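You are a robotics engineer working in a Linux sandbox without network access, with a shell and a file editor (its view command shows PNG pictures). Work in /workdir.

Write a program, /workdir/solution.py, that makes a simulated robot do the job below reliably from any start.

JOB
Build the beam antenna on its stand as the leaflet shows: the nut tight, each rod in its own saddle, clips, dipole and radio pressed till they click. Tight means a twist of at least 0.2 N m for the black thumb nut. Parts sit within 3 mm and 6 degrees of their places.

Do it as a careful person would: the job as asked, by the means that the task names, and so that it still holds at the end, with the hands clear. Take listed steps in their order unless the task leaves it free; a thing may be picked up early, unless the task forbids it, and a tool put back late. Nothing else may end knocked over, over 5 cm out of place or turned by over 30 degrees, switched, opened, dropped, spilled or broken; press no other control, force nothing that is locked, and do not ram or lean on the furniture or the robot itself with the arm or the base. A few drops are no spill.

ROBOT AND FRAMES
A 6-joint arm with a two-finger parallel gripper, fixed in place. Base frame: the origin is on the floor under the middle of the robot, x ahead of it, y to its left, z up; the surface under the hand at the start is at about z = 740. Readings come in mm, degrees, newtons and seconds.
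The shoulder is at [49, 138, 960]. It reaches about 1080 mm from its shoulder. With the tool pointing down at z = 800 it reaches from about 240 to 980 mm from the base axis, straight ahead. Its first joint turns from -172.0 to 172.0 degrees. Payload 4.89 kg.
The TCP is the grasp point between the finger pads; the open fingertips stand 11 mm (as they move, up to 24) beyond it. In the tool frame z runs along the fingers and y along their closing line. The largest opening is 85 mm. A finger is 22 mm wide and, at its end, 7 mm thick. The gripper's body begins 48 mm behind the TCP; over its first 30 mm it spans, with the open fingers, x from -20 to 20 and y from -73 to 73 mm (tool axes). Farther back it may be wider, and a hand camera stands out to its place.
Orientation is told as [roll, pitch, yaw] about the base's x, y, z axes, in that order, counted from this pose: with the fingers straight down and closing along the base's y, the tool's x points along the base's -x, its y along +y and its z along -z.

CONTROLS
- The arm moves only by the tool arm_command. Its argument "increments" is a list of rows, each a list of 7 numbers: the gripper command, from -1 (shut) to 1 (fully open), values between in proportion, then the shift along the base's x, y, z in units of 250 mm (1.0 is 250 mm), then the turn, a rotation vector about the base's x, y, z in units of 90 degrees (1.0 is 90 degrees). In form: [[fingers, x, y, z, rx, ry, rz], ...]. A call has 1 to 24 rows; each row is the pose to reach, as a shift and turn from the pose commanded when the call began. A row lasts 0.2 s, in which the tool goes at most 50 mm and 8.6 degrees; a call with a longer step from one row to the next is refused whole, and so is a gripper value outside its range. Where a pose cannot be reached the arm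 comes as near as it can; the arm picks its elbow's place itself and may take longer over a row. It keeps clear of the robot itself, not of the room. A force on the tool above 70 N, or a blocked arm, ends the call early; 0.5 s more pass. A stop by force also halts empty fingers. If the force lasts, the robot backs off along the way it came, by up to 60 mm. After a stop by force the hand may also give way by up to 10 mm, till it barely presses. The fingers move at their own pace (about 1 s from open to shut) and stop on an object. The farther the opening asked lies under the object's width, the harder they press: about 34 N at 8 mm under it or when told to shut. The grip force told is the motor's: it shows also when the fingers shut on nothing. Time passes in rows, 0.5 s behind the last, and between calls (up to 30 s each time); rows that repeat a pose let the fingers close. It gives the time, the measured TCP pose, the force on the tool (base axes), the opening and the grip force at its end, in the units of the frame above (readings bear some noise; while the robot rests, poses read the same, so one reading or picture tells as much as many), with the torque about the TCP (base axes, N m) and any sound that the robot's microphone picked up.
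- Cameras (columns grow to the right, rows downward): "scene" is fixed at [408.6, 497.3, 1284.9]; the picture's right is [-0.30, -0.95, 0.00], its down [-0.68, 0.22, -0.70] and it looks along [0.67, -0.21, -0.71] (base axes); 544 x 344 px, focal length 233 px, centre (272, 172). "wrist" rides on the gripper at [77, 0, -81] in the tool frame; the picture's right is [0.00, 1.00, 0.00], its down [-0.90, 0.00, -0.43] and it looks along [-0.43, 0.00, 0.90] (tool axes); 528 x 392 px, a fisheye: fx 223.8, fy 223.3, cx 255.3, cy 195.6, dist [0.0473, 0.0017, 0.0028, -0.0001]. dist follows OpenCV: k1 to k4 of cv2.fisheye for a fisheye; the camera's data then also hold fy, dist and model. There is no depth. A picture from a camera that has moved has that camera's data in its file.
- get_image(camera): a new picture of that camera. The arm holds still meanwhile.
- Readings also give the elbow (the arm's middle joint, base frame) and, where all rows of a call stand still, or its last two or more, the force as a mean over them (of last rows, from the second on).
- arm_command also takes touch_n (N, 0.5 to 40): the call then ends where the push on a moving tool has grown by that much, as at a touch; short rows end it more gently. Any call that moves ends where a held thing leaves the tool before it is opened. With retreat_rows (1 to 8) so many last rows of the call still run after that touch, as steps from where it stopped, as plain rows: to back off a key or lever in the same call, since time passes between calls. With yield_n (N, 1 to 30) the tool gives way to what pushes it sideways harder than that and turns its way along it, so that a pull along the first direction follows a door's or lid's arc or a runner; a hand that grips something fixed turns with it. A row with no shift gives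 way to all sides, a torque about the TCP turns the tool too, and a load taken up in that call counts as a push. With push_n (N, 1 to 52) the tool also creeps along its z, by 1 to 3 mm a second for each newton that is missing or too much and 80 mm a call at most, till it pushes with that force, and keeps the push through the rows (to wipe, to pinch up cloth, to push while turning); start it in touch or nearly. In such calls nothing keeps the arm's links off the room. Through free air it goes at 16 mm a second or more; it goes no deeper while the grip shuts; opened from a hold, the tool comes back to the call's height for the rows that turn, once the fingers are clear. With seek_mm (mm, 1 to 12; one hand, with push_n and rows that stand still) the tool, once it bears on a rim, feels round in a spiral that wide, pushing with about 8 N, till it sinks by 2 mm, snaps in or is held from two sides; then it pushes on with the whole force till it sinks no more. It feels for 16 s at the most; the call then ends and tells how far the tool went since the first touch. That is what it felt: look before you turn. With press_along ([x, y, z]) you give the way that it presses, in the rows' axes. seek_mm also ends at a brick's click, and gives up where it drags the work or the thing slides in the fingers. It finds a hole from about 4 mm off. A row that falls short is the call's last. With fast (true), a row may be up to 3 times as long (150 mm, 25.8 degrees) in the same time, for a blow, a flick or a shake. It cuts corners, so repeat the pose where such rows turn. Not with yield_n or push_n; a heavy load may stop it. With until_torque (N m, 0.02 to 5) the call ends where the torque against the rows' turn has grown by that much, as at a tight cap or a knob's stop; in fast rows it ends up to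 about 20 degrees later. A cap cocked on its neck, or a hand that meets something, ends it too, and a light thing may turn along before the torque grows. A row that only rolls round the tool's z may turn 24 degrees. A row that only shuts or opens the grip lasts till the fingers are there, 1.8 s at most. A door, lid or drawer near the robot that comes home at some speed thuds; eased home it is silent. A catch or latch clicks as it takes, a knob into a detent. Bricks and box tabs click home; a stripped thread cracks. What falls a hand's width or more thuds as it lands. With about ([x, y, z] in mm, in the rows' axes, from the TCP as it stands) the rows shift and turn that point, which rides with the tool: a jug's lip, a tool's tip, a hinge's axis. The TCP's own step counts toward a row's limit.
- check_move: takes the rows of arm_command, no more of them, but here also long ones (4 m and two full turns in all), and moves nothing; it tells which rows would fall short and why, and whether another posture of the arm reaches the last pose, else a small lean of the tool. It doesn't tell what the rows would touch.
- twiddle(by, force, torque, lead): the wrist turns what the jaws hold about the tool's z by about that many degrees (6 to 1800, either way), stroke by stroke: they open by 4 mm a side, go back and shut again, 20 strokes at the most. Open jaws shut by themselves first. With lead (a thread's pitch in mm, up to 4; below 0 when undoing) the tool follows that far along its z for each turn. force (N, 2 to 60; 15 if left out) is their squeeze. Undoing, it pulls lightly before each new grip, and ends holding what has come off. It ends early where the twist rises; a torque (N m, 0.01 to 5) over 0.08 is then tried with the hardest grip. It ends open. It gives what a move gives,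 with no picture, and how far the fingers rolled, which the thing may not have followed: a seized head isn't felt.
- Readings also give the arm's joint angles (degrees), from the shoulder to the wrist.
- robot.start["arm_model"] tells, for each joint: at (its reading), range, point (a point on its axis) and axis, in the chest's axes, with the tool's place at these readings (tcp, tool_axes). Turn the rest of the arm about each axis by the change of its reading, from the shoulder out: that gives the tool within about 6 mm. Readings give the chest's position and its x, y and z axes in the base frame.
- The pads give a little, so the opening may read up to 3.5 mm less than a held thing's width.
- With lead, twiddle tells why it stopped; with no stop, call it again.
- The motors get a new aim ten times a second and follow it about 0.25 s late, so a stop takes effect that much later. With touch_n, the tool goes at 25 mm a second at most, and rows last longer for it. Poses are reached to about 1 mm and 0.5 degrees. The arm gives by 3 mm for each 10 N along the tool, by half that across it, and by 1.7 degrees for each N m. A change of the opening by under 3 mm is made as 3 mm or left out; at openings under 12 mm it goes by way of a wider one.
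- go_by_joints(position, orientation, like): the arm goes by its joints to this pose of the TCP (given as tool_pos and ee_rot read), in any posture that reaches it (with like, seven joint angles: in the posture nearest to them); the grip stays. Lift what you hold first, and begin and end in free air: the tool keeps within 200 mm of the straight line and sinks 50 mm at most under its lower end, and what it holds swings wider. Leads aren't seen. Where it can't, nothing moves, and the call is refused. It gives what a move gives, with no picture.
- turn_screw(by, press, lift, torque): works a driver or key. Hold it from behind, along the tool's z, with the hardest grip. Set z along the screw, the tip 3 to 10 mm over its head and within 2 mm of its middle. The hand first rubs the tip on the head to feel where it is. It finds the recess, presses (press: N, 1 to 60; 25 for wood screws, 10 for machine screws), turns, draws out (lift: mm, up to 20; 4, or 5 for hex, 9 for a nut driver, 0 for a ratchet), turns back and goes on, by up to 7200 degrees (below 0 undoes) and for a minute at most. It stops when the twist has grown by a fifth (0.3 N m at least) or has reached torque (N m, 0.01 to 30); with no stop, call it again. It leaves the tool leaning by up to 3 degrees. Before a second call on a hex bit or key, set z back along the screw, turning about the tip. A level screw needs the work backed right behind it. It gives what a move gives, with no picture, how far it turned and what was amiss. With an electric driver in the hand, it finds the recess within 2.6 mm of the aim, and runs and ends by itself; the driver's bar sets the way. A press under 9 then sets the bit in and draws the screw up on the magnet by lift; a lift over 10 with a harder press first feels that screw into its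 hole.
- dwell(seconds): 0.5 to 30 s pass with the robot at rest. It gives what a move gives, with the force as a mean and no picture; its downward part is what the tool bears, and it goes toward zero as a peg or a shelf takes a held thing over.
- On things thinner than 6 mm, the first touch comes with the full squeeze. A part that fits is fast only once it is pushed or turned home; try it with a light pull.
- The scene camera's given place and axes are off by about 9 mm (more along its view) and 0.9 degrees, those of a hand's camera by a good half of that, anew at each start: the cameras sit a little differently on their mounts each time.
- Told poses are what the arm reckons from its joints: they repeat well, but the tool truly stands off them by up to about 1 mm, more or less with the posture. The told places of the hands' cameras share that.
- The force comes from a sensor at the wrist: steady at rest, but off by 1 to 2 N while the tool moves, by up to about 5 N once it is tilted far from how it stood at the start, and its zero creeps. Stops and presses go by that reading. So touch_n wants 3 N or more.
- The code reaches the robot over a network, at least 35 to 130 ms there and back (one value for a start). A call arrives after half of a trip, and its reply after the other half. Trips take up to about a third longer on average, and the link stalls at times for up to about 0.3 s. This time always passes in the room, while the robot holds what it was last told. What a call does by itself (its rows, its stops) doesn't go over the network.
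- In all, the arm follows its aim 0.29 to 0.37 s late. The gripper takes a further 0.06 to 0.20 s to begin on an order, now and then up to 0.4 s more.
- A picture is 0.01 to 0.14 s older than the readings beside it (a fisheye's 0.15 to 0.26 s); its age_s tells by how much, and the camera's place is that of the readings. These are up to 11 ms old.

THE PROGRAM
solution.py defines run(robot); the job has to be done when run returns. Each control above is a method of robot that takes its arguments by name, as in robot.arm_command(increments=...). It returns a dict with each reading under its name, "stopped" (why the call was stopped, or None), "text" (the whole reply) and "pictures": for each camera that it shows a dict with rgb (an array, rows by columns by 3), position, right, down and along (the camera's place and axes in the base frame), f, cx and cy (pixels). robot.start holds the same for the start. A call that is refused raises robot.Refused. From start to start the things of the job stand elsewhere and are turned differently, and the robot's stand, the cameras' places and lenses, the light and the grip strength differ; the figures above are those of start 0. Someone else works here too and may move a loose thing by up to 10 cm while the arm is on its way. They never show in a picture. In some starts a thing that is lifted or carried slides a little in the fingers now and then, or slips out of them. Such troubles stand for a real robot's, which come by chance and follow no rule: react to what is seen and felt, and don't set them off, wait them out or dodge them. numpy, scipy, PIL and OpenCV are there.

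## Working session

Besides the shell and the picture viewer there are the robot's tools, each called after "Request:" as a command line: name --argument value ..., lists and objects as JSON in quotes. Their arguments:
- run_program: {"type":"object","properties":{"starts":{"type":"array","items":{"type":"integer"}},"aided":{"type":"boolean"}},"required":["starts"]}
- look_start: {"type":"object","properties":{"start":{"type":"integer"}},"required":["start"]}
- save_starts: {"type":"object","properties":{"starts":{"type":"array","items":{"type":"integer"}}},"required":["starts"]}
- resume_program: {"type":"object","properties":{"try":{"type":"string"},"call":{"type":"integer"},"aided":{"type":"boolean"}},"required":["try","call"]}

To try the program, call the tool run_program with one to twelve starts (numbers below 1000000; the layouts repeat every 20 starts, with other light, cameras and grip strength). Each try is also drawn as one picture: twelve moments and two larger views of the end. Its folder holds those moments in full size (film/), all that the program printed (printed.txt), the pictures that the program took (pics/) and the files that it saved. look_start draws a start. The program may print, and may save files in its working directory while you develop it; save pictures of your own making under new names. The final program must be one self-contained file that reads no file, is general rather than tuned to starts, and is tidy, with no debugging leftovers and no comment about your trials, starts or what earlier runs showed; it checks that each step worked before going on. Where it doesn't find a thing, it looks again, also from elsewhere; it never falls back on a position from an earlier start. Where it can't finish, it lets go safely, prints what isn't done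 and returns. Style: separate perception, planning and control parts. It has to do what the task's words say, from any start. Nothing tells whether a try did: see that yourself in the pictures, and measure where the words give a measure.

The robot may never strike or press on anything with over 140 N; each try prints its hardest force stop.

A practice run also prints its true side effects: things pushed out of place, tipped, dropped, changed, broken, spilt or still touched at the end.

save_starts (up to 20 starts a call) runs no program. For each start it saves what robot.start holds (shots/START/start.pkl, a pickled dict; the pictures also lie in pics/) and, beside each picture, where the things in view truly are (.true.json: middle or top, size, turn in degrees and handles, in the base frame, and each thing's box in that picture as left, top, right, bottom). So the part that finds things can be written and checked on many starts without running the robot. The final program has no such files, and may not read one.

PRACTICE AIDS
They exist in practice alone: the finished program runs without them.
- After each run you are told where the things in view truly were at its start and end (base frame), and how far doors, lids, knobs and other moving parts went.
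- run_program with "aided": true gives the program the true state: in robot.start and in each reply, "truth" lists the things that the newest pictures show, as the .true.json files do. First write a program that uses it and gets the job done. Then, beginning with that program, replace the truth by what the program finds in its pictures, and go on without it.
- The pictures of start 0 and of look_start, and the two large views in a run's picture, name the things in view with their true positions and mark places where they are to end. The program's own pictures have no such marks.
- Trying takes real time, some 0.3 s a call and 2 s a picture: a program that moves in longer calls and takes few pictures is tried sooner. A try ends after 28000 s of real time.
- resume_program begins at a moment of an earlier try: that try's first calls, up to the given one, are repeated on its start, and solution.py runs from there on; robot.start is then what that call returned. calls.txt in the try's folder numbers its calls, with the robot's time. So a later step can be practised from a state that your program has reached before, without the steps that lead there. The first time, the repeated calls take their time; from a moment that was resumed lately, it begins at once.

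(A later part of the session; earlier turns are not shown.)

```bash
cd /workdir && cat src/44_scene.py src/50_reach.py
```

```text
# ----------------------------------------------------------------------------
# Perception: what is known about the bench.
# ----------------------------------------------------------------------------

@dataclass(eq=False)
class Part:
    kind: Kind
    seat: np.ndarray         # its place on the boom
    pose: np.ndarray = None  # None while its place isn't known
    mounted: bool = False    # it sits on its seat,
    fast: bool = False       # and is pressed or screwed home
    tumbled: bool = False    # it may have come to lie in any way
    lost_at: np.ndarray = None

    def sit(self):
        """Notes that it sits on its seat; the boom and the rods need no more than that."""
        self.mounted, self.fast = True, self.kind is BOOM or self.kind in RODS.values()

    def lose(self, last_pose, tumbled=True):
        self.pose, self.mounted, self.fast = None, False, False
        self.lost_at, self.tumbled = last_pose[:2, 3], tumbled


def lookalikes(kind, pose):
    """The poses in which a part looks just the same."""
    period = kind.period or 30
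    return [pose @ turn(z=yaw) for yaw in np.arange(0, 360, period)]


class Bench:
    """A map of where the bench has been seen bare."""

    CELL = 4.0
    RADIUS = 700.0

    def __init__(self, middle):
        self.corner = middle - self.RADIUS
        self.bare, self.used = np.zeros((2, *[1 + int(2 * self.RADIUS / self.CELL)] * 2), bool)
        self._room = self._open = self._bounds = None

    def add(self, overviews, things):
        votes = np.array([Plan(view, self.corner + self.RADIUS, self.RADIUS, self.CELL).bare() for view in overviews])
        self.bare |= np.nansum(votes, axis=0) > 0.6 * np.maximum(np.isfinite(votes).sum(0), 1)
        self.used[self._cells(points_of(things))] = True
        patches = ndimage.label(ndimage.binary_opening(self.bare, iterations=3))[0]
        bench = patches == np.argmax(np.bincount(patches.ravel())[1:]) + 1
        self._room = ndimage.distance_transform_edt(bench) * self.CELL
        spread = ndimage.distance_transform_edt(~bench & ~self.used) * self.CELL < 80
        self._open = ndimage.distance_transform_edt(spread) * self.CELL >= 80
        self._bounds = self.area().min(0) + 20, self.area().max(0) - 20

    def _cells(self, points):
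        cells = np.clip(np.rint((points[..., :2] - self.corner) / self.CELL).astype(int), 0, len(self.bare) - 1)
        return cells[..., 1], cells[..., 0]

    def room(self, points):
        """How far points are from anything but bare bench."""
        return self._room[self._cells(points)]

    def spots(self):
        """Places with bare bench all round them."""
        return self.corner + 4 * self.CELL * np.argwhere(self._room[::4, ::4] > 35)[:, ::-1]

    def area(self):
        """Places all over the bench."""
        return self.corner + self.CELL * np.argwhere(self._open)[:, ::-1]

    def under(self, points):
        """Which points have the bench under them, with no more than small things on it."""
        return self._open[self._cells(points)]

    def open_at(self, solids):
        """Whether solids keep clear of big things that stand on the bench and lean back, like the leaflet."""
        points = np.vstack([solid.skin(40) for solid in solids])
        feet = points[:, :2] - np.outer(points[:, 2] - BENCH_Z, (0.36, 0))
        return self.under(np.clip(feet, *self._bounds)).all()


class Scene:
    """The stand, the parts and what else stands on the bench."""

    def __init__(self):
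        self.stand = None
        self.parts = [Part(kind, seat) for kind, seat in SEATS]
        self.boom = self.parts[0]
        self.fixtures = {}
        self.mirages = []        # (kind, pose) of things that were seen, but weren't there
        self.bench = None

    def goal(self, part):
        """Where a part is to end."""
        base = self.boom.pose if self.boom.mounted else self.stand @ shift(z=HEAD_Z)
        return base @ part.seat

    def things(self, without=()):
        """(solids, pose) of all that is known to stand about."""
        return ([(STAND.solids, self.stand), *self.fixtures.values()]
                + [(part.kind.solids, part.pose) for part in self.parts
                   if part.pose is not None and part not in without])

    def screens(self, without, point, radius=120.0):
        """The solids round a point that may hide a part there."""
        solids = [solid for shape, pose in self.things(without) for solid in placed(shape, pose)]
        return [solid for solid in solids if solid.gap(point) < radius]

    def missing(self):
        return [part for part in self.parts if part.pose is None]

    def _vacant(self, kind, pose):
        """Whether no known thing, and nothing mistaken before, takes up this place."""
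        core = apply(pose, kind.solids[0].pose[:3, 3])
        taken = [(STAND.solids, self.stand)] + [(p.kind.solids, p.pose) for p in self.parts if p.pose is not None]
        return (all(solid.gap(core) > 5 for shape, at in taken for solid in placed(shape, at))
                and all(other is not kind or distance(pose, at) > 10 for other, at in self.mirages))

    def mislaid(self):
        """The parts whose places aren't known, but which should stand upright."""
        return [part for part in self.missing() if not part.tumbled]

    def unclipped(self):
        """The rods that lie in their saddles with no clip on them yet."""
        clips = [part.seat[0, 3] for part in self.parts if part.kind is CLIP and part.mounted]
        return [part for part in self.parts
                if part.kind in RODS.values() and part.mounted and part.seat[0, 3] not in clips]

    def suspects(self, stains, part):
        """Places where a lost part's colour shows, the nearest to where it was lost first."""
        return sorted(clusters(stained(stains, self.bench.area()), 30 + 2 * size_of(part.kind)),
                      key=lambda point: np.linalg.norm(point[:2] - part.lost_at))

    def landed(self, views, part):
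        """Whether close views show that a lost part has come down on its own seat; if so, notes that."""
        seated = raised(self.goal(part), NUT_START if part.kind is NUT else 0.0)
        fit = refine_pose(views, part.kind.solids, seated, freedom_of(part.kind, LEVEL),
                          self.screens((), seated[:3, 3], 300))
        if fit.good(min(part.kind.proof, 0.72), 40) and near(fit.pose, raised(seated, 1.0), 3.5, 5.0):
            part.pose = seated
            part.sit()
        return part.mounted

    def identify(self, views, kind, point):
        """The pose in which close views show a lost part near a point; else None."""
        fit = fit_tumbled(views, kind, point, self.things(), self.screens((), point, 300))
        return fit.pose if fit.good(kind.proof - 0.1, 40) else None

    def search(self, views, overviews):
        """Looks in these views for the mislaid parts."""
        kinds = dict.fromkeys(part.kind for part in self.mislaid())
        for kind in sorted(kinds, key=lambda kind: kind in (NUT, DIPOLE)):
            for view in views:
                wanted = [part for part in self.mislaid() if part.kind is kind]
                for part, pose in zip(wanted, self._sightings(view, kind, overviews) if wanted else ()):
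                    part.pose = pose
        self._note_fixtures()

    def _sightings(self, view, kind, overviews):
        """Poses at which a view shows a thing of this kind, and the other overviews agree."""
        fits = []
        for fit in find(view, kind, view.tool[:2, 3], 360, count=10 if kind in (CLIP, NUT) else 3):
            if fit.good(kind.proof - 0.15) and self._vacant(kind, fit.pose):
                screens = self.screens((), fit.pose[:3, 3])
                witnesses = [other for other in overviews if other is view or (
                    unit(other.eye - fit.pose[:3, 3])[2] > 0.65 and seen_share(other, kind, fit.pose, screens) > 0.7)]
                if len(witnesses) > 1:
                    fits += [refine_pose(witnesses, kind.solids, pose, freedom_of(kind, LYING), screens)
                             for pose in either_way(kind, fit.pose)]
        for fit in sorted(fits, key=lambda fit: -fit.share):
            if fit.good(kind.proof - 0.1) and self._vacant(kind, fit.pose):
                yield fit.pose

    def _note_fixtures(self):
        """The rod rest and the radio's holder are known by the parts that lie on them."""
        rods = [part.pose for part in self.parts if part.kind in RODS.values() and part.pose is not None
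                and not part.mounted and part.pose[2, 3] > BENCH_Z + ROD_REST_Z - 4]
        if len(rods) == len(RODS):
            middle = np.mean([pose[:2, 3] for pose in rods], axis=0)
            self.fixtures["rest"] = ROD_REST, upright(*middle, BENCH_Z, yaw_of(rods[0]))
        radio = self.parts[-1]
        if radio.pose is not None and not radio.mounted and radio.pose[2, 3] > BENCH_Z + HOLDER_Z - 3:
            self.fixtures["holder"] = HOLDER, upright(*radio.pose[:2, 3], BENCH_Z)

    def refit(self, views, part):
        """Makes sure that a loose part lies about where it was, unless it is hidden; notes its exact place."""
        screens = self.screens([part], part.pose[:3, 3])
        views = [view for view in views if seen_share(view, part.kind, part.pose, screens) > 0.35]
        if not views:
            return True
        fit = fit_lying(views, part.kind, part.pose, screens)
        there = (fit.good(0.6) and near(fit.pose, part.pose, 15.0, 45.0)
                 and max(colour_share(view, part.kind, fit.pose, screens) for view in views) >= 0.5)
        if there:
            part.pose = fit.pose
        return there

    def seated(self, views, part):
        """Whether the views show a part on its seat."""
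        goal = self.goal(part)
        fit = refine_pose(views, part.kind.solids, part.pose, freedom_of(part.kind, SEATED),
                          self.screens([part], goal[:3, 3], 250))
        return fit.good() and np.linalg.norm((fit.pose - goal)[:2, 3]) < 2.5

    def refit_boom(self, views):
        """The boom has some play on the stand: notes how it is turned."""
        screens = self.screens([self.boom], self.boom.pose[:3, 3], 250)
        fit = refine_pose(views, BOOM.solids, self.boom.pose, (0.5, 0.5, 0.1, 0, 0, 2), screens)
        if fit.good():
            self.boom.pose = fit.pose

    def sighted_goal(self, view, part, goal, held):
        """A goal as a view from right above it shows it, which takes out the arm's own errors."""
        screens = placed(part.kind.solids, view.tool @ held)
        if part is self.boom:
            solids, base = STAND.solids, self.stand
        else:
            solids, base = BOOM.solids, self.boom.pose
            screens += self.screens([part, self.boom], goal[:3, 3], 250)
        fit = refine_pose([view], solids, base, (1, 1, 0.3, 0, 0, 0.3), screens)
        return fit.pose @ inverse(base) @ goal if fit.good() else goal


SEATED = np.array([1.5, 1.5, 0.5, 0.0, 0.0, 2.0])
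SNUG = np.array([0.8, 0.3, 0.8, 0.2, 0.3, 0.5])
SLID = np.array([6.0, 0.4, 4.0, 0.3, 12.0, 0.5])


def fit_held(view, kind, held, others):
    """Fits a part between the fingers; held and the fit's pose are in the tool frame."""
    pads = shift(z=finger_length(view.opening) - 6)
    shape = inverse(pads) @ held
    solids, start = placed(kind.solids, shape), view.tool @ pads
    fit = refine_pose([view], solids, start, SNUG, others)
    if not fit.good(0.7):
        moved = search_pose([view], solids, start, (7, 0, 5, 0, 12, 0), others)
        slid = refine_pose([view], solids, moved, SLID, others, anchor=start)
        fit = slid if slid.share > fit.share + 0.2 else fit
    return Fit(inverse(view.tool) @ fit.pose @ shape, fit.share, fit.count)


# ----------------------------------------------------------------------------
# Planning: where the hand can go.
# ----------------------------------------------------------------------------

DOWN = turn(y=180)           # the tool's axes with the fingers straight down


def hand_at(x, y, z, yaw=0.0):
    return upright(x, y, z, yaw) @ DOWN


def near(a, b, length, angle):
    off = untwist(inverse(a) @ b)
    return np.linalg.norm(off[:3]) <= length and np.linalg.norm(off[3:]) <= angle


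class Reach:
    """The limits that the arm's length and its wrist set to the hand."""

    def __init__(self, start):
        model = start["arm_model"]
        points = np.array(model["point"]) + start["chest position"]
        across = np.array(model["axis"][1])
        flat = points - np.outer((points - points[0]) @ across, across)
        self.shoulder = points[0]
        self.side = (points[6] - points[0]) @ across
        self.length = np.linalg.norm(flat[3] - flat[1]) + np.linalg.norm(flat[4] - flat[3])
        self.link = abs((points[6] - points[5]) @ unit(model["axis"][5]))
        self.hand = abs((np.array(model["tcp"]) + start["chest position"] - points[5]) @ unit(model["axis"][6]))
        self.roll_limit = model["range"][6][1]

    def wrist(self, pose):
        """The wrist's frame for a tool pose: x along its link, y along the arm's level axes."""
        middle = pose[:3, 3] - self.hand * pose[:3, 2]
        x, y, _ = middle - self.shoulder
        swing = math.atan2(y, x) - math.asin(min(self.side / math.hypot(x, y), 1.0))
        across = np.array([-math.sin(swing), math.cos(swing), 0.0])
        link = unit(np.cross(pose[:3, 2], across))
        frame = shift(*middle)
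        frame[:3, :3] = np.c_[link, across, np.cross(link, across)]
        return frame

    def wrist_solids(self):
        return [block((-self.link - 50, 50), (-self.side - 55, 50), (-50, 50))]

    def posture(self, pose):
        """The first joint's angle, the wrist's roll, and how far the arm is stretched (1 at most)."""
        wrist = self.wrist(pose)
        link = wrist[:3, 0]
        roll = math.atan2(-pose[:3, 0] @ np.cross(pose[:3, 2], link), -pose[:3, 0] @ link)
        stretch = np.linalg.norm(apply(wrist, (-self.link, -self.side, 0)) - self.shoulder) / self.length
        return heading(wrist), math.degrees(roll), stretch

    def allows(self, pose):
        _, roll, stretch = self.posture(pose)
        return abs(roll) < self.roll_limit - 12 and 0.35 < stretch < 0.992

    def within(self, pose, stretch=0.996):
        """A pose, drawn towards the robot as far as the arm's length asks."""
        while self.posture(pose)[2] > stretch:
            pose = shift(*-2 * unit(self.wrist(pose)[:2, 3])) @ pose
        return pose

    def line(self, start, end, step, turn_step):
        """Poses after start, in a line as straight as the reach allows; the hand turns the way that the wrist can."""
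        (swing, roll, _), (end_swing, end_roll, _) = self.posture(start), self.posture(end)
        guess = (end_swing - end_roll) - (swing - roll)
        spin = guess + wrap(heading(end) - heading(start) - guess)
        lean = untwist(inverse(start) @ turn(z=-spin) @ end)[3:]
        count = math.ceil(max(distance(start, end) / step, math.hypot(spin, *lean) / turn_step, 1))
        poses = []
        for share in np.arange(1, count + 1) / count:
            pose = turn(z=share * spin) @ start @ turn(*share * lean)
            pose[:3, 3] = start[:3, 3] + share * (end - start)[:3, 3]
            poses.append(self.within(pose))
        if max(map(distance, [start, *poses], poses)) > 48:
            return self.line(start, end, 0.8 * step, 0.8 * turn_step)
        return poses


def heading(tool):
    """The hand's yaw, told by its closing line, which stays nearly level."""
    return math.degrees(math.atan2(-tool[0, 1], tool[1, 1]))


def slant(tool):
    """How far the fingers are from pointing straight down."""
    return 180 - lean_of(tool)
```

```bash
cd /workdir && cp solution.py tmp/final_039.py && rm -rf tmp/src_039 && cp -r src tmp/src_039 && grep -n "open(\|pickle\|truth\|print(" solution.py
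```

```text
663:def footprint(solids, look, cell):
679:    inside, band, levels = footprint(kind.solids, kind.look, plan.cell)
2038:                print(f"Setback: {setback}.")
2042:        print("Not done: " + ", ".join(undone) + "." if undone else "The antenna is built.")
2069:            print(f"Setback: {setback}.")
```

Request:
run_program --starts '[300,301,302,303,304,305,306,307,308,309,310,311]' --aided false

```text
start 300: the program ran to its end; ended at 1347 s after 641 calls; force stops 0; side effects: none; picture: runs/039_start300/film.png
truly, at the start (base frame, mm): antenna boom middle [811.0, 306.0, 755.0], turned -81.0 degrees; red antenna rod middle [634.0, 73.0, 759.0], turned -52.0 degrees; yellow antenna rod middle [568.0, 158.0, 759.0], turned -52.0 degrees; green antenna rod middle [656.0, 44.0, 759.0], turned -52.0 degrees; blue antenna rod middle [590.0, 130.0, 759.0], turned -52.0 degrees; purple antenna rod middle [612.0, 101.0, 759.0], turned -52.0 degrees; black thumb nut middle [591.0, 401.0, 747.0], turned -23.0 degrees; orange rod clip middle [636.0, 565.0, 747.0], turned -112.0 degrees; orange rod clip middle [568.0, 477.0, 747.0], turned -70.0 degrees; orange rod clip middle [549.0, 534.0, 747.0], turned -68.0 degrees; orange rod clip middle [511.0, 463.0, 747.0], turned -73.0 degrees; orange rod clip middle [513.0, 277.0, 747.0], turned -92.0 degrees; white dipole block middle [676.0, 293.0, 750.0], turned 73.0 degrees; teal link radio middle [923.0, 115.0, 773.0], turned -123.0 degrees
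truly, at the end (base frame, mm): antenna boom middle [670.0, 390.0, 809.0], turned -90.0 degrees; red antenna rod middle [670.0, 540.0, 814.0], turned -90.0 degrees; yellow antenna rod middle [670.0, 430.0, 814.0], turned -90.0 degrees; green antenna rod middle [670.0, 349.0, 814.0], turned -90.0 degrees; blue antenna rod middle [670.0, 294.0, 814.0], turned -90.0 degrees; purple antenna rod middle [669.0, 241.0, 814.0], turned -90.0 degrees; black thumb nut middle [670.0, 390.0, 816.0], turned -140.0 degrees; orange rod clip middle [670.0, 294.0, 825.0], turned -90.0 degrees; orange rod clip middle [670.0, 430.0, 825.0], turned -90.0 degrees; orange rod clip middle [670.0, 348.0, 825.0], turned -90.0 degrees; orange rod clip middle [670.0, 240.0, 825.0], turned -90.0 degrees; orange rod clip middle [671.0, 540.0, 825.0], turned -90.0 degrees; white dipole block middle [671.0, 485.0, 822.0], turned 90.0 degrees; teal link radio middle [671.0, 485.0, 849.0], turned -92.0 degrees; rod rest middle [611.0, 103.0, 750.0], turned -52.0 degrees; leaflet middle [1007.0, 379.0, 873.0], turned -85.0 degrees
Setback: the yellow rod didn't come up.
Setback: stopped in row 14: the held thing left the tool.
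Setback: the clip doesn't go on to its seat.
Setback: the clip isn't where it was seen.
Setback: the clip isn't between the fingers.
Setback: the clip isn't where it was seen.
The antenna is built.

start 301: the program ran to its end; ended at 679 s after 345 calls; force stops 0; side effects: none; picture: runs/039_start301/film.png
truly, at the start (base frame, mm): antenna boom middle [765.0, 381.0, 755.0], turned -93.0 degrees; red antenna rod middle [654.0, 144.0, 759.0], turned -90.0 degrees; yellow antenna rod middle [653.0, 252.0, 759.0], turned -90.0 degrees; green antenna rod middle [654.0, 108.0, 759.0], turned -90.0 degrees; blue antenna rod middle [653.0, 216.0, 759.0], turned -90.0 degrees; purple antenna rod middle [654.0, 180.0, 759.0], turned -90.0 degrees; black thumb nut middle [550.0, 193.0, 747.0], turned 24.0 degrees; orange rod clip middle [597.0, 596.0, 747.0], turned -78.0 degrees; orange rod clip middle [558.0, 540.0, 747.0], turned -78.0 degrees; orange rod clip middle [541.0, 448.0, 747.0], turned -99.0 degrees; orange rod clip middle [498.0, 497.0, 747.0], turned -64.0 degrees; orange rod clip middle [560.0, 304.0, 747.0], turned -92.0 degrees; white dipole block middle [796.0, -4.0, 750.0], turned 86.0 degrees; teal link radio middle [807.0, 126.0, 773.0], turned -111.0 degrees
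truly, at the end (base frame, mm): antenna boom middle [620.0, 440.0, 809.0], turned -90.0 degrees; red antenna rod middle [619.0, 590.0, 814.0], turned -90.0 degrees; yellow antenna rod middle [620.0, 480.0, 814.0], turned -89.0 degrees; green antenna rod middle [621.0, 398.0, 814.0], turned -90.0 degrees; blue antenna rod middle [621.0, 344.0, 814.0], turned -89.0 degrees; purple antenna rod middle [622.0, 290.0, 814.0], turned -89.0 degrees; black thumb nut middle [620.0, 440.0, 816.0], turned -59.0 degrees; orange rod clip middle [620.0, 398.0, 825.0], turned 90.0 degrees; orange rod clip middle [620.0, 480.0, 825.0], turned -90.0 degrees; orange rod clip middle [621.0, 344.0, 825.0], turned -90.0 degrees; orange rod clip middle [621.0, 290.0, 825.0], turned -90.0 degrees; orange rod clip middle [619.0, 590.0, 825.0], turned -89.0 degrees; white dipole block middle [619.0, 535.0, 822.0], turned 91.0 degrees; teal link radio middle [619.0, 535.0, 849.0], turned -81.0 degrees; rod rest middle [654.0, 180.0, 750.0], turned -89.0 degrees; plug stand middle [807.0, 126.0, 748.0], turned -111.0 degrees
Setback: the clip isn't where it was seen.
The antenna is built.

start 302: the program ran to its end; ended at 633 s after 330 calls; force stops 0; side effects: none; picture: runs/039_start302/film.png
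truly, at the start (base frame, mm): antenna boom middle [844.0, 472.0, 755.0], turned -92.0 degrees; red antenna rod middle [596.0, 176.0, 759.0], turned -117.0 degrees; yellow antenna rod middle [644.0, 273.0, 759.0], turned -117.0 degrees; green antenna rod middle [579.0, 144.0, 759.0], turned -117.0 degrees; blue antenna rod middle [628.0, 240.0, 759.0], turned -117.0 degrees; purple antenna rod middle [612.0, 208.0, 759.0], turned -117.0 degrees; black thumb nut middle [722.0, 350.0, 747.0], turned 158.0 degrees; orange rod clip middle [581.0, 501.0, 747.0], turned -126.0 degrees; orange rod clip middle [561.0, 581.0, 747.0], turned -67.0 degrees; orange rod clip middle [536.0, 500.0, 747.0], turned -95.0 degrees; orange rod clip middle [518.0, 404.0, 747.0], turned -87.0 degrees; orange rod clip middle [576.0, 380.0, 747.0], turned -117.0 degrees; white dipole block middle [784.0, 344.0, 750.0], turned 175.0 degrees; teal link radio middle [766.0, 153.0, 773.0], turned -111.0 degrees; rod rest middle [612.0, 208.0, 750.0], turned -117.0 degrees; plug stand middle [766.0, 153.0, 748.0], turned -111.0 degrees
truly, at the end (base frame, mm): antenna boom middle [670.0, 440.0, 809.0], turned -90.0 degrees; red antenna rod middle [670.0, 590.0, 814.0], turned -90.0 degrees; yellow antenna rod middle [670.0, 480.0, 814.0], turned -90.0 degrees; green antenna rod middle [670.0, 398.0, 814.0], turned -90.0 degrees; blue antenna rod middle [670.0, 344.0, 814.0], turned -90.0 degrees; purple antenna rod middle [670.0, 290.0, 814.0], turned -90.0 degrees; black thumb nut middle [670.0, 440.0, 816.0], turned 77.0 degrees; orange rod clip middle [670.0, 398.0, 825.0], turned -90.0 degrees; orange rod clip middle [670.0, 590.0, 825.0], turned -90.0 degrees; orange rod clip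 middle [670.0, 290.0, 825.0], turned -89.0 degrees; orange rod clip middle [670.0, 480.0, 825.0], turned -89.0 degrees; orange rod clip middle [670.0, 344.0, 825.0], turned -90.0 degrees; white dipole block middle [670.0, 535.0, 822.0], turned 90.0 degrees; teal link radio middle [670.0, 535.0, 849.0], turned -81.0 degrees; rod rest middle [612.0, 208.0, 750.0], turned -117.0 degrees; plug stand middle [766.0, 153.0, 748.0], turned -111.0 degrees
The antenna is built.

start 303: the program ran to its end; ended at 682 s after 343 calls; force stops 0; side effects: none; picture: runs/039_start303/film.png
truly, at the start (base frame, mm): antenna boom middle [727.0, 304.0, 755.0], turned -91.0 degrees; red antenna rod middle [609.0, -26.0, 759.0], turned -91.0 degrees; yellow antenna rod middle [610.0, 82.0, 759.0], turned -91.0 degrees; green antenna rod middle [609.0, -62.0, 759.0], turned -91.0 degrees; blue antenna rod middle [610.0, 46.0, 759.0], turned -91.0 degrees; purple antenna rod middle [610.0, 10.0, 759.0], turned -91.0 degrees; black thumb nut middle [662.0, -179.0, 747.0], turned -111.0 degrees; orange rod clip middle [536.0, 384.0, 747.0], turned -118.0 degrees; orange rod clip middle [475.0, 374.0, 747.0], turned -96.0 degrees; orange rod clip middle [565.0, 450.0, 747.0], turned -94.0 degrees; orange rod clip middle [521.0, 279.0, 747.0], turned -105.0 degrees; orange rod clip middle [538.0, 209.0, 747.0], turned -93.0 degrees; white dipole block middle [737.0, 16.0, 750.0], turned 174.0 degrees; teal link radio middle [835.0, -15.0, 773.0], turned -97.0 degrees; rod rest middle [610.0, 9.0, 750.0], turned -91.0 degrees; plug stand middle [835.0, -15.0, 748.0], turned -97.0 degrees
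truly, at the end (base frame, mm): antenna boom middle [620.0, 290.0, 809.0], turned -90.0 degrees; red antenna rod middle [620.0, 440.0, 814.0], turned -89.0 degrees; yellow antenna rod middle [620.0, 330.0, 814.0], turned -90.0 degrees; green antenna rod middle [621.0, 248.0, 814.0], turned -90.0 degrees; blue antenna rod middle [621.0, 194.0, 814.0], turned -90.0 degrees; purple antenna rod middle [620.0, 140.0, 814.0], turned -89.0 degrees; black thumb nut middle [620.0, 290.0, 816.0], turned -163.0 degrees; orange rod clip middle [621.0, 140.0, 825.0], turned -90.0 degrees; orange rod clip middle [620.0, 248.0, 825.0], turned -90.0 degrees; orange rod clip middle [620.0, 194.0, 825.0], turned -90.0 degrees; orange rod clip middle [619.0, 440.0, 825.0], turned -90.0 degrees; orange rod clip middle [620.0, 330.0, 825.0], turned -90.0 degrees; white dipole block middle [620.0, 385.0, 822.0], turned -90.0 degrees; teal link radio middle [620.0, 385.0, 849.0], turned -67.0 degrees; rod rest middle [609.0, 12.0, 750.0], turned -91.0 degrees
The antenna is built.

start 304: the program ran to its end; ended at 912 s after 459 calls; force stops 0; side effects: none; picture: runs/039_start304/film.png
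truly, at the start (base frame, mm): antenna boom middle [841.0, 379.0, 755.0], turned -102.0 degrees; red antenna rod middle [626.0, 173.0, 759.0], turned -116.0 degrees; yellow antenna rod middle [673.0, 270.0, 759.0], turned -116.0 degrees; green antenna rod middle [611.0, 141.0, 759.0], turned -116.0 degrees; blue antenna rod middle [657.0, 238.0, 759.0], turned -116.0 degrees; purple antenna rod middle [642.0, 206.0, 759.0], turned -116.0 degrees; black thumb nut middle [707.0, 468.0, 747.0], turned -39.0 degrees; orange rod clip middle [543.0, 535.0, 747.0], turned -66.0 degrees; orange rod clip middle [578.0, 376.0, 747.0], turned -99.0 degrees; orange rod clip middle [637.0, 470.0, 747.0], turned -85.0 degrees; orange rod clip middle [544.0, 439.0, 747.0], turned -106.0 degrees; orange rod clip middle [514.0, 328.0, 747.0], turned -92.0 degrees; white dipole block middle [774.0, 36.0, 750.0], turned 9.0 degrees; teal link radio middle [910.0, 91.0, 773.0], turned -84.0 degrees; rod rest middle [642.0, 205.0, 750.0], turned -116.0 degrees
truly, at the end (base frame, mm): antenna boom middle [670.0, 390.0, 809.0], turned -90.0 degrees; red antenna rod middle [670.0, 541.0, 814.0], turned -90.0 degrees; yellow antenna rod middle [670.0, 431.0, 814.0], turned -90.0 degrees; green antenna rod middle [670.0, 348.0, 814.0], turned -90.0 degrees; blue antenna rod middle [671.0, 295.0, 814.0], turned -90.0 degrees; purple antenna rod middle [671.0, 240.0, 814.0], turned -89.0 degrees; black thumb nut middle [670.0, 390.0, 816.0], turned -120.0 degrees; orange rod clip middle [671.0, 294.0, 825.0], turned -90.0 degrees; orange rod clip middle [671.0, 240.0, 825.0], turned -90.0 degrees; orange rod clip middle [670.0, 348.0, 825.0], turned -90.0 degrees; orange rod clip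 middle [670.0, 430.0, 825.0], turned -90.0 degrees; orange rod clip middle [669.0, 540.0, 825.0], turned -90.0 degrees; white dipole block middle [670.0, 485.0, 822.0], turned 90.0 degrees; teal link radio middle [670.0, 485.0, 849.0], turned -159.0 degrees; rod rest middle [642.0, 205.0, 750.0], turned -116.0 degrees
Setback: the clip isn't where it was seen.
Setback: the clip isn't where it was seen.
Setback: stopped in row 14: the held thing left the tool.
The antenna is built.

start 305: the program ran to its end; ended at 670 s after 343 calls; force stops 0; side effects: none; picture: runs/039_start305/film.png
truly, at the start (base frame, mm): antenna boom middle [837.0, 397.0, 755.0], turned -90.0 degrees; red antenna rod middle [608.0, 59.0, 759.0], turned -116.0 degrees; yellow antenna rod middle [654.0, 156.0, 759.0], turned -116.0 degrees; green antenna rod middle [592.0, 26.0, 759.0], turned -116.0 degrees; blue antenna rod middle [639.0, 124.0, 759.0], turned -116.0 degrees; purple antenna rod middle [623.0, 91.0, 759.0], turned -116.0 degrees; black thumb nut middle [591.0, 388.0, 747.0], turned 119.0 degrees; orange rod clip middle [537.0, 517.0, 747.0], turned -67.0 degrees; orange rod clip middle [551.0, 459.0, 747.0], turned -114.0 degrees; orange rod clip middle [595.0, 329.0, 747.0], turned -102.0 degrees; orange rod clip middle [583.0, 265.0, 747.0], turned -123.0 degrees; white dipole block middle [719.0, 322.0, 750.0], turned -25.0 degrees; teal link radio middle [858.0, 59.0, 773.0], turned -108.0 degrees
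truly, at the end (base frame, mm): antenna boom middle [670.0, 390.0, 809.0], turned -90.0 degrees; red antenna rod middle [671.0, 541.0, 814.0], turned -90.0 degrees; yellow antenna rod middle [671.0, 431.0, 814.0], turned -90.0 degrees; green antenna rod middle [670.0, 349.0, 814.0], turned -90.0 degrees; blue antenna rod middle [670.0, 294.0, 814.0], turned -90.0 degrees; purple antenna rod middle [670.0, 241.0, 814.0], turned -90.0 degrees; black thumb nut middle [670.0, 390.0, 816.0], turned -2.0 degrees; orange rod clip middle [670.0, 348.0, 825.0], turned -90.0 degrees; orange rod clip middle [670.0, 294.0, 825.0], turned -90.0 degrees; orange rod clip middle [670.0, 240.0, 825.0], turned -90.0 degrees; orange rod clip middle [670.0, 430.0, 825.0], turned -90.0 degrees; orange rod clip middle [671.0, 540.0, 825.0], turned -90.0 degrees; white dipole block middle [670.0, 485.0, 822.0], turned -90.0 degrees; teal link radio middle [670.0, 485.0, 849.0], turned -78.0 degrees; rod rest middle [624.0, 92.0, 750.0], turned -115.0 degrees
The antenna is built.

start 306: the program ran to its end; ended at 691 s after 346 calls; force stops 0; side effects: none; picture: runs/039_start306/film.png
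truly, at the start (base frame, mm): antenna boom middle [804.0, 422.0, 755.0], turned -98.0 degrees; red antenna rod middle [669.0, 39.0, 759.0], turned -90.0 degrees; yellow antenna rod middle [668.0, 147.0, 759.0], turned -90.0 degrees; green antenna rod middle [669.0, 3.0, 759.0], turned -90.0 degrees; blue antenna rod middle [668.0, 111.0, 759.0], turned -90.0 degrees; purple antenna rod middle [668.0, 75.0, 759.0], turned -90.0 degrees; black thumb nut middle [884.0, -38.0, 747.0], turned -37.0 degrees; orange rod clip middle [654.0, 423.0, 747.0], turned -92.0 degrees; orange rod clip middle [675.0, 494.0, 747.0], turned -72.0 degrees; orange rod clip middle [641.0, 549.0, 747.0], turned -75.0 degrees; orange rod clip middle [651.0, 308.0, 747.0], turned -113.0 degrees; orange rod clip middle [672.0, 196.0, 747.0], turned -110.0 degrees; white dipole block middle [821.0, 76.0, 750.0], turned -8.0 degrees; teal link radio middle [893.0, 126.0, 773.0], turned -93.0 degrees; rod rest middle [668.0, 74.0, 750.0], turned -90.0 degrees
truly, at the end (base frame, mm): antenna boom middle [720.0, 390.0, 809.0], turned -90.0 degrees; red antenna rod middle [721.0, 540.0, 814.0], turned -90.0 degrees; yellow antenna rod middle [721.0, 430.0, 814.0], turned -90.0 degrees; green antenna rod middle [721.0, 348.0, 814.0], turned -90.0 degrees; blue antenna rod middle [720.0, 294.0, 814.0], turned -90.0 degrees; purple antenna rod middle [721.0, 240.0, 814.0], turned -90.0 degrees; black thumb nut middle [720.0, 390.0, 816.0], turned -121.0 degrees; orange rod clip middle [720.0, 348.0, 825.0], turned 90.0 degrees; orange rod clip middle [720.0, 240.0, 825.0], turned -90.0 degrees; orange rod clip middle [720.0, 294.0, 825.0], turned -90.0 degrees; orange rod clip middle [720.0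, 540.0, 825.0], turned -90.0 degrees; orange rod clip middle [720.0, 430.0, 825.0], turned -90.0 degrees; white dipole block middle [720.0, 485.0, 822.0], turned -90.0 degrees; teal link radio middle [720.0, 485.0, 849.0], turned -64.0 degrees; rod rest middle [669.0, 76.0, 750.0], turned -90.0 degrees; plug stand middle [893.0, 125.0, 748.0], turned -93.0 degrees
The antenna is built.

start 307: the program ran to its end; ended at 764 s after 366 calls; force stops 0; side effects: none; picture: runs/039_start307/film.png
truly, at the start (base frame, mm): antenna boom middle [867.0, 369.0, 755.0], turned -90.0 degrees; red antenna rod middle [697.0, -16.0, 759.0], turned -108.0 degrees; yellow antenna rod middle [730.0, 87.0, 759.0], turned -108.0 degrees; green antenna rod middle [687.0, -50.0, 759.0], turned -108.0 degrees; blue antenna rod middle [719.0, 52.0, 759.0], turned -108.0 degrees; purple antenna rod middle [708.0, 18.0, 759.0], turned -108.0 degrees; black thumb nut middle [747.0, 154.0, 747.0], turned -15.0 degrees; orange rod clip middle [579.0, 367.0, 747.0], turned -105.0 degrees; orange rod clip middle [594.0, 477.0, 747.0], turned -53.0 degrees; orange rod clip middle [600.0, 426.0, 747.0], turned -93.0 degrees; orange rod clip middle [542.0, 438.0, 747.0], turned -65.0 degrees; orange rod clip middle [592.0, 317.0, 747.0], turned -71.0 degrees; white dipole block middle [667.0, 232.0, 750.0], turned 111.0 degrees; teal link radio middle [831.0, 1.0, 773.0], turned -56.0 degrees; rod rest middle [708.0, 18.0, 750.0], turned -108.0 degrees; plug stand middle [831.0, 1.0, 748.0], turned -56.0 degrees
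truly, at the end (base frame, mm): antenna boom middle [670.0, 340.0, 809.0], turned -90.0 degrees; red antenna rod middle [671.0, 490.0, 814.0], turned -91.0 degrees; yellow antenna rod middle [671.0, 380.0, 814.0], turned -90.0 degrees; green antenna rod middle [670.0, 298.0, 814.0], turned -90.0 degrees; blue antenna rod middle [669.0, 245.0, 814.0], turned -90.0 degrees; purple antenna rod middle [669.0, 190.0, 814.0], turned -90.0 degrees; black thumb nut middle [670.0, 340.0, 816.0], turned -105.0 degrees; orange rod clip middle [670.0, 380.0, 825.0], turned -90.0 degrees; orange rod clip middle [669.0, 244.0, 825.0], turned -90.0 degrees; orange rod clip middle [670.0, 298.0, 825.0], turned -90.0 degrees; orange rod clip middle [669.0, 190.0, 825.0], turned -90.0 degrees; orange rod clip middle [671.0, 490.0, 825.0], turned 90.0 degrees; white dipole block middle [671.0, 435.0, 822.0], turned 89.0 degrees; teal link radio middle [671.0, 435.0, 849.0], turned -27.0 degrees; rod rest middle [709.0, 20.0, 750.0], turned -108.0 degrees; plug stand middle [831.0, 1.0, 748.0], turned -56.0 degrees
Setback: the arm didn't get where it was sent.
The antenna is built.

start 308: the program ran to its end; ended at 762 s after 383 calls; force stops 0; side effects: none; picture: runs/039_start308/film.png
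truly, at the start (base frame, mm): antenna boom middle [763.0, 412.0, 755.0], turned -91.0 degrees; red antenna rod middle [639.0, 209.0, 759.0], turned -98.0 degrees; yellow antenna rod middle [654.0, 316.0, 759.0], turned -98.0 degrees; green antenna rod middle [634.0, 173.0, 759.0], turned -98.0 degrees; blue antenna rod middle [649.0, 280.0, 759.0], turned -98.0 degrees; purple antenna rod middle [644.0, 245.0, 759.0], turned -98.0 degrees; black thumb nut middle [605.0, 6.0, 747.0], turned 74.0 degrees; orange rod clip middle [536.0, 546.0, 747.0], turned -112.0 degrees; orange rod clip middle [583.0, 570.0, 747.0], turned -71.0 degrees; orange rod clip middle [525.0, 440.0, 747.0], turned -77.0 degrees; orange rod clip middle [480.0, 495.0, 747.0], turned -68.0 degrees; orange rod clip middle [537.0, 287.0, 747.0], turned -128.0 degrees; white dipole block middle [666.0, 56.0, 750.0], turned -7.0 degrees; teal link radio middle [784.0, 171.0, 773.0], turned -103.0 degrees
truly, at the end (base frame, mm): antenna boom middle [620.0, 440.0, 809.0], turned -90.0 degrees; red antenna rod middle [620.0, 590.0, 814.0], turned -90.0 degrees; yellow antenna rod middle [620.0, 480.0, 814.0], turned -90.0 degrees; green antenna rod middle [620.0, 398.0, 814.0], turned -90.0 degrees; blue antenna rod middle [620.0, 344.0, 814.0], turned -90.0 degrees; purple antenna rod middle [620.0, 290.0, 814.0], turned -90.0 degrees; black thumb nut middle [620.0, 440.0, 816.0], turned -8.0 degrees; orange rod clip middle [620.0, 344.0, 825.0], turned -90.0 degrees; orange rod clip middle [620.0, 398.0, 825.0], turned -90.0 degrees; orange rod clip middle [620.0, 480.0, 825.0], turned -90.0 degrees; orange rod clip middle [620.0, 290.0, 825.0], turned -90.0 degrees; orange rod clip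 middle [620.0, 590.0, 825.0], turned -90.0 degrees; white dipole block middle [620.0, 535.0, 822.0], turned 90.0 degrees; teal link radio middle [620.0, 535.0, 849.0], turned -73.0 degrees; rod rest middle [644.0, 244.0, 750.0], turned -98.0 degrees; plug stand middle [784.0, 171.0, 748.0], turned -103.0 degrees
Setback: the red rod didn't come up.
The antenna is built.

start 309: the program ran to its end; ended at 1138 s after 560 calls; force stops 0; side effects: none; picture: runs/039_start309/film.png
truly, at the start (base frame, mm): antenna boom middle [876.0, 434.0, 755.0], turned -82.0 degrees; red antenna rod middle [717.0, 181.0, 759.0], turned -79.0 degrees; yellow antenna rod middle [695.0, 287.0, 759.0], turned -79.0 degrees; green antenna rod middle [724.0, 146.0, 759.0], turned -79.0 degrees; blue antenna rod middle [702.0, 252.0, 759.0], turned -79.0 degrees; purple antenna rod middle [710.0, 216.0, 759.0], turned -79.0 degrees; black thumb nut middle [779.0, 349.0, 747.0], turned -157.0 degrees; orange rod clip middle [708.0, 551.0, 747.0], turned -96.0 degrees; orange rod clip middle [649.0, 543.0, 747.0], turned -94.0 degrees; orange rod clip middle [696.0, 368.0, 747.0], turned -107.0 degrees; orange rod clip middle [617.0, 480.0, 747.0], turned -92.0 degrees; orange rod clip middle [657.0, 393.0, 747.0], turned -94.0 degrees; white dipole block middle [801.0, 14.0, 750.0], turned 151.0 degrees; teal link radio middle [919.0, 91.0, 773.0], turned -79.0 degrees
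truly, at the end (base frame, mm): antenna boom middle [770.0, 441.0, 809.0], turned -90.0 degrees; red antenna rod middle [771.0, 591.0, 814.0], turned -90.0 degrees; yellow antenna rod middle [770.0, 481.0, 814.0], turned -90.0 degrees; green antenna rod middle [770.0, 399.0, 814.0], turned -90.0 degrees; blue antenna rod middle [770.0, 345.0, 814.0], turned -90.0 degrees; purple antenna rod middle [770.0, 291.0, 814.0], turned -90.0 degrees; black thumb nut middle [770.0, 440.0, 816.0], turned 60.0 degrees; orange rod clip middle [770.0, 345.0, 825.0], turned 90.0 degrees; orange rod clip middle [770.0, 399.0, 825.0], turned -90.0 degrees; orange rod clip middle [771.0, 591.0, 825.0], turned -90.0 degrees; orange rod clip middle [770.0, 481.0, 825.0], turned -90.0 degrees; orange rod clip middle [770.0, 291.0, 825.0], turned -90.0 degrees; white dipole block middle [770.0, 536.0, 822.0], turned 90.0 degrees; teal link radio middle [770.0, 536.0, 849.0], turned -50.0 degrees; rod rest middle [709.0, 217.0, 750.0], turned -79.0 degrees; plug stand middle [919.0, 91.0, 748.0], turned -79.0 degrees
Setback: the clip can't be brought to its seat.
The antenna is built.

start 310: the program ran to its end; ended at 741 s after 376 calls; force stops 0; side effects: none; picture: runs/039_start310/film.png
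truly, at the start (base frame, mm): antenna boom middle [927.0, 333.0, 755.0], turned -90.0 degrees; red antenna rod middle [736.0, -9.0, 759.0], turned -66.0 degrees; yellow antenna rod middle [691.0, 90.0, 759.0], turned -66.0 degrees; green antenna rod middle [751.0, -41.0, 759.0], turned -66.0 degrees; blue antenna rod middle [706.0, 57.0, 759.0], turned -66.0 degrees; purple antenna rod middle [721.0, 24.0, 759.0], turned -66.0 degrees; black thumb nut middle [774.0, 207.0, 747.0], turned -103.0 degrees; orange rod clip middle [738.0, 464.0, 747.0], turned -61.0 degrees; orange rod clip middle [674.0, 491.0, 747.0], turned -62.0 degrees; orange rod clip middle [696.0, 415.0, 747.0], turned -54.0 degrees; orange rod clip middle [669.0, 314.0, 747.0], turned -117.0 degrees; orange rod clip middle [648.0, 254.0, 747.0], turned -91.0 degrees; white dipole block middle [850.0, 304.0, 750.0], turned -15.0 degrees; teal link radio middle [851.0, -24.0, 773.0], turned -86.0 degrees; rod rest middle [721.0, 24.0, 750.0], turned -66.0 degrees
truly, at the end (base frame, mm): antenna boom middle [770.0, 340.0, 809.0], turned -90.0 degrees; red antenna rod middle [771.0, 490.0, 814.0], turned -90.0 degrees; yellow antenna rod middle [771.0, 380.0, 814.0], turned -90.0 degrees; green antenna rod middle [770.0, 298.0, 814.0], turned -90.0 degrees; blue antenna rod middle [770.0, 244.0, 814.0], turned -90.0 degrees; purple antenna rod middle [769.0, 190.0, 814.0], turned -90.0 degrees; black thumb nut middle [770.0, 340.0, 816.0], turned 173.0 degrees; orange rod clip middle [769.0, 244.0, 825.0], turned 90.0 degrees; orange rod clip middle [769.0, 190.0, 825.0], turned -90.0 degrees; orange rod clip middle [770.0, 298.0, 825.0], turned 90.0 degrees; orange rod clip middle [770.0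, 380.0, 825.0], turned -90.0 degrees; orange rod clip middle [771.0, 490.0, 825.0], turned -90.0 degrees; white dipole block middle [770.0, 435.0, 822.0], turned -90.0 degrees; teal link radio middle [770.0, 435.0, 849.0], turned -56.0 degrees; rod rest middle [721.0, 24.0, 750.0], turned -66.0 degrees; plug stand middle [851.0, -24.0, 748.0], turned -86.0 degrees
Setback: the clip isn't where it was seen.
The antenna is built.

start 311: the program ran to its end; ended at 745 s after 367 calls; force stops 0; side effects: none; picture: runs/039_start311/film.png
truly, at the start (base frame, mm): antenna boom middle [769.0, 245.0, 755.0], turned -84.0 degrees; red antenna rod middle [604.0, -11.0, 759.0], turned -57.0 degrees; yellow antenna rod middle [546.0, 79.0, 759.0], turned -57.0 degrees; green antenna rod middle [624.0, -42.0, 759.0], turned -57.0 degrees; blue antenna rod middle [565.0, 49.0, 759.0], turned -57.0 degrees; purple antenna rod middle [585.0, 19.0, 759.0], turned -57.0 degrees; black thumb nut middle [696.0, 221.0, 747.0], turned -67.0 degrees; orange rod clip middle [645.0, 470.0, 747.0], turned -56.0 degrees; orange rod clip middle [600.0, 497.0, 747.0], turned -106.0 degrees; orange rod clip middle [608.0, 413.0, 747.0], turned -108.0 degrees; orange rod clip middle [611.0, 246.0, 747.0], turned -103.0 degrees; orange rod clip middle [582.0, 298.0, 747.0], turned -55.0 degrees; white dipole block middle [874.0, -8.0, 750.0], turned -91.0 degrees; teal link radio middle [863.0, 79.0, 773.0], turned -106.0 degrees; rod rest middle [585.0, 18.0, 750.0], turned -57.0 degrees; teal cell middle [805.0, -349.0, 755.0], turned -90.0 degrees
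truly, at the end (base frame, mm): antenna boom middle [670.0, 340.0, 809.0], turned -90.0 degrees; red antenna rod middle [671.0, 490.0, 814.0], turned -90.0 degrees; yellow antenna rod middle [670.0, 380.0, 814.0], turned -90.0 degrees; green antenna rod middle [671.0, 298.0, 814.0], turned -90.0 degrees; blue antenna rod middle [670.0, 244.0, 814.0], turned -90.0 degrees; purple antenna rod middle [671.0, 190.0, 814.0], turned -90.0 degrees; black thumb nut middle [670.0, 340.0, 816.0], turned -152.0 degrees; orange rod clip middle [670.0, 190.0, 825.0], turned -90.0 degrees; orange rod clip middle [670.0, 244.0, 825.0], turned 90.0 degrees; orange rod clip middle [670.0, 298.0, 825.0], turned -90.0 degrees; orange rod clip middle [670.0, 380.0, 825.0], turned -90.0 degrees; orange rod clip middle [670.0, 490.0, 825.0], turned 90.0 degrees; white dipole block middle [670.0, 435.0, 822.0], turned -90.0 degrees; teal link radio middle [670.0, 435.0, 849.0], turned -76.0 degrees; rod rest middle [585.0, 19.0, 750.0], turned -57.0 degrees; plug stand middle [863.0, 79.0, 748.0], turned -106.0 degrees
The antenna is built.
```

```bash
cd /workdir; ls runs/039_start309; head -c 1500 runs/039_start309/calls.txt; ls runs/039_start309/pics | wc -l; ls runs/039_start309/pics | head; cat runs/039_start309/printed.txt
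```

```text
calls.txt
film
film.png
pics
printed.txt
solution.py
1 2.3 s arm_command
2 2.3 s get_image
3 5.6 s arm_command
4 5.7 s get_image
5 8.2 s arm_command
6 8.2 s get_image
7 11.3 s arm_command
8 11.4 s get_image
9 15.9 s arm_command
10 15.9 s get_image
11 17.8 s arm_command
12 17.9 s get_image
13 21.9 s arm_command
14 21.9 s get_image
15 25.8 s arm_command
16 25.9 s get_image
17 27.8 s arm_command
18 27.9 s get_image
19 31.8 s arm_command
20 31.9 s get_image
21 44.4 s arm_command
22 48.5 s arm_command
23 48.6 s get_image
24 52.1 s arm_command
25 53.4 s arm_command
26 54.9 s arm_command
27 58.2 s arm_command
28 58.2 s get_image
29 59.8 s arm_command
30 62.1 s arm_command
31 63.4 s arm_command
32 65.3 s arm_command
33 67.3 s arm_command
34 69.8 s arm_command
35 69.9 s get_image
36 73.5 s arm_command
37 75.0 s arm_command
38 76.5 s arm_command
39 79.4 s arm_command
40 79.4 s get_image
41 80.9 s arm_command
42 83.1 s arm_command
43 84.4 s arm_command
44 86.3 s arm_command
45 87.9 s arm_command
46 91.0 s arm_command
47 91.0 s get_image
48 94.5 s arm_command
49 96.0 s arm_command
50 97.5 s arm_command
51 100.4 s arm_command
52 100.5 s get_image
53 102.1 s arm_command
54 104.4 s arm_command
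55 106.1 s arm_command
56 108.0 s arm_command
57 112.4 s arm_command
58 114.0 s arm_command
59 114.1 s get_image
60 118.2 s arm_command
61 118.3 s get_image
62 120.2 s arm_command
63 123.9 s arm_command
64 127.4 s arm_command
65 128.7 s arm_command
66 130.4 s arm_command
67 132.1 s arm_command
68 136.9 s arm_command
69 139.4 s arm_command
70 139.5 s get206
000_scene.json
000_scene.png
000_wrist.json
000_wrist.png
002_wrist.json
002_wrist.png
005_wrist.json
005_wrist.png
007_wrist.json
007_wrist.png
Setback: the clip can't be brought to its seat.
The antenna is built.
```

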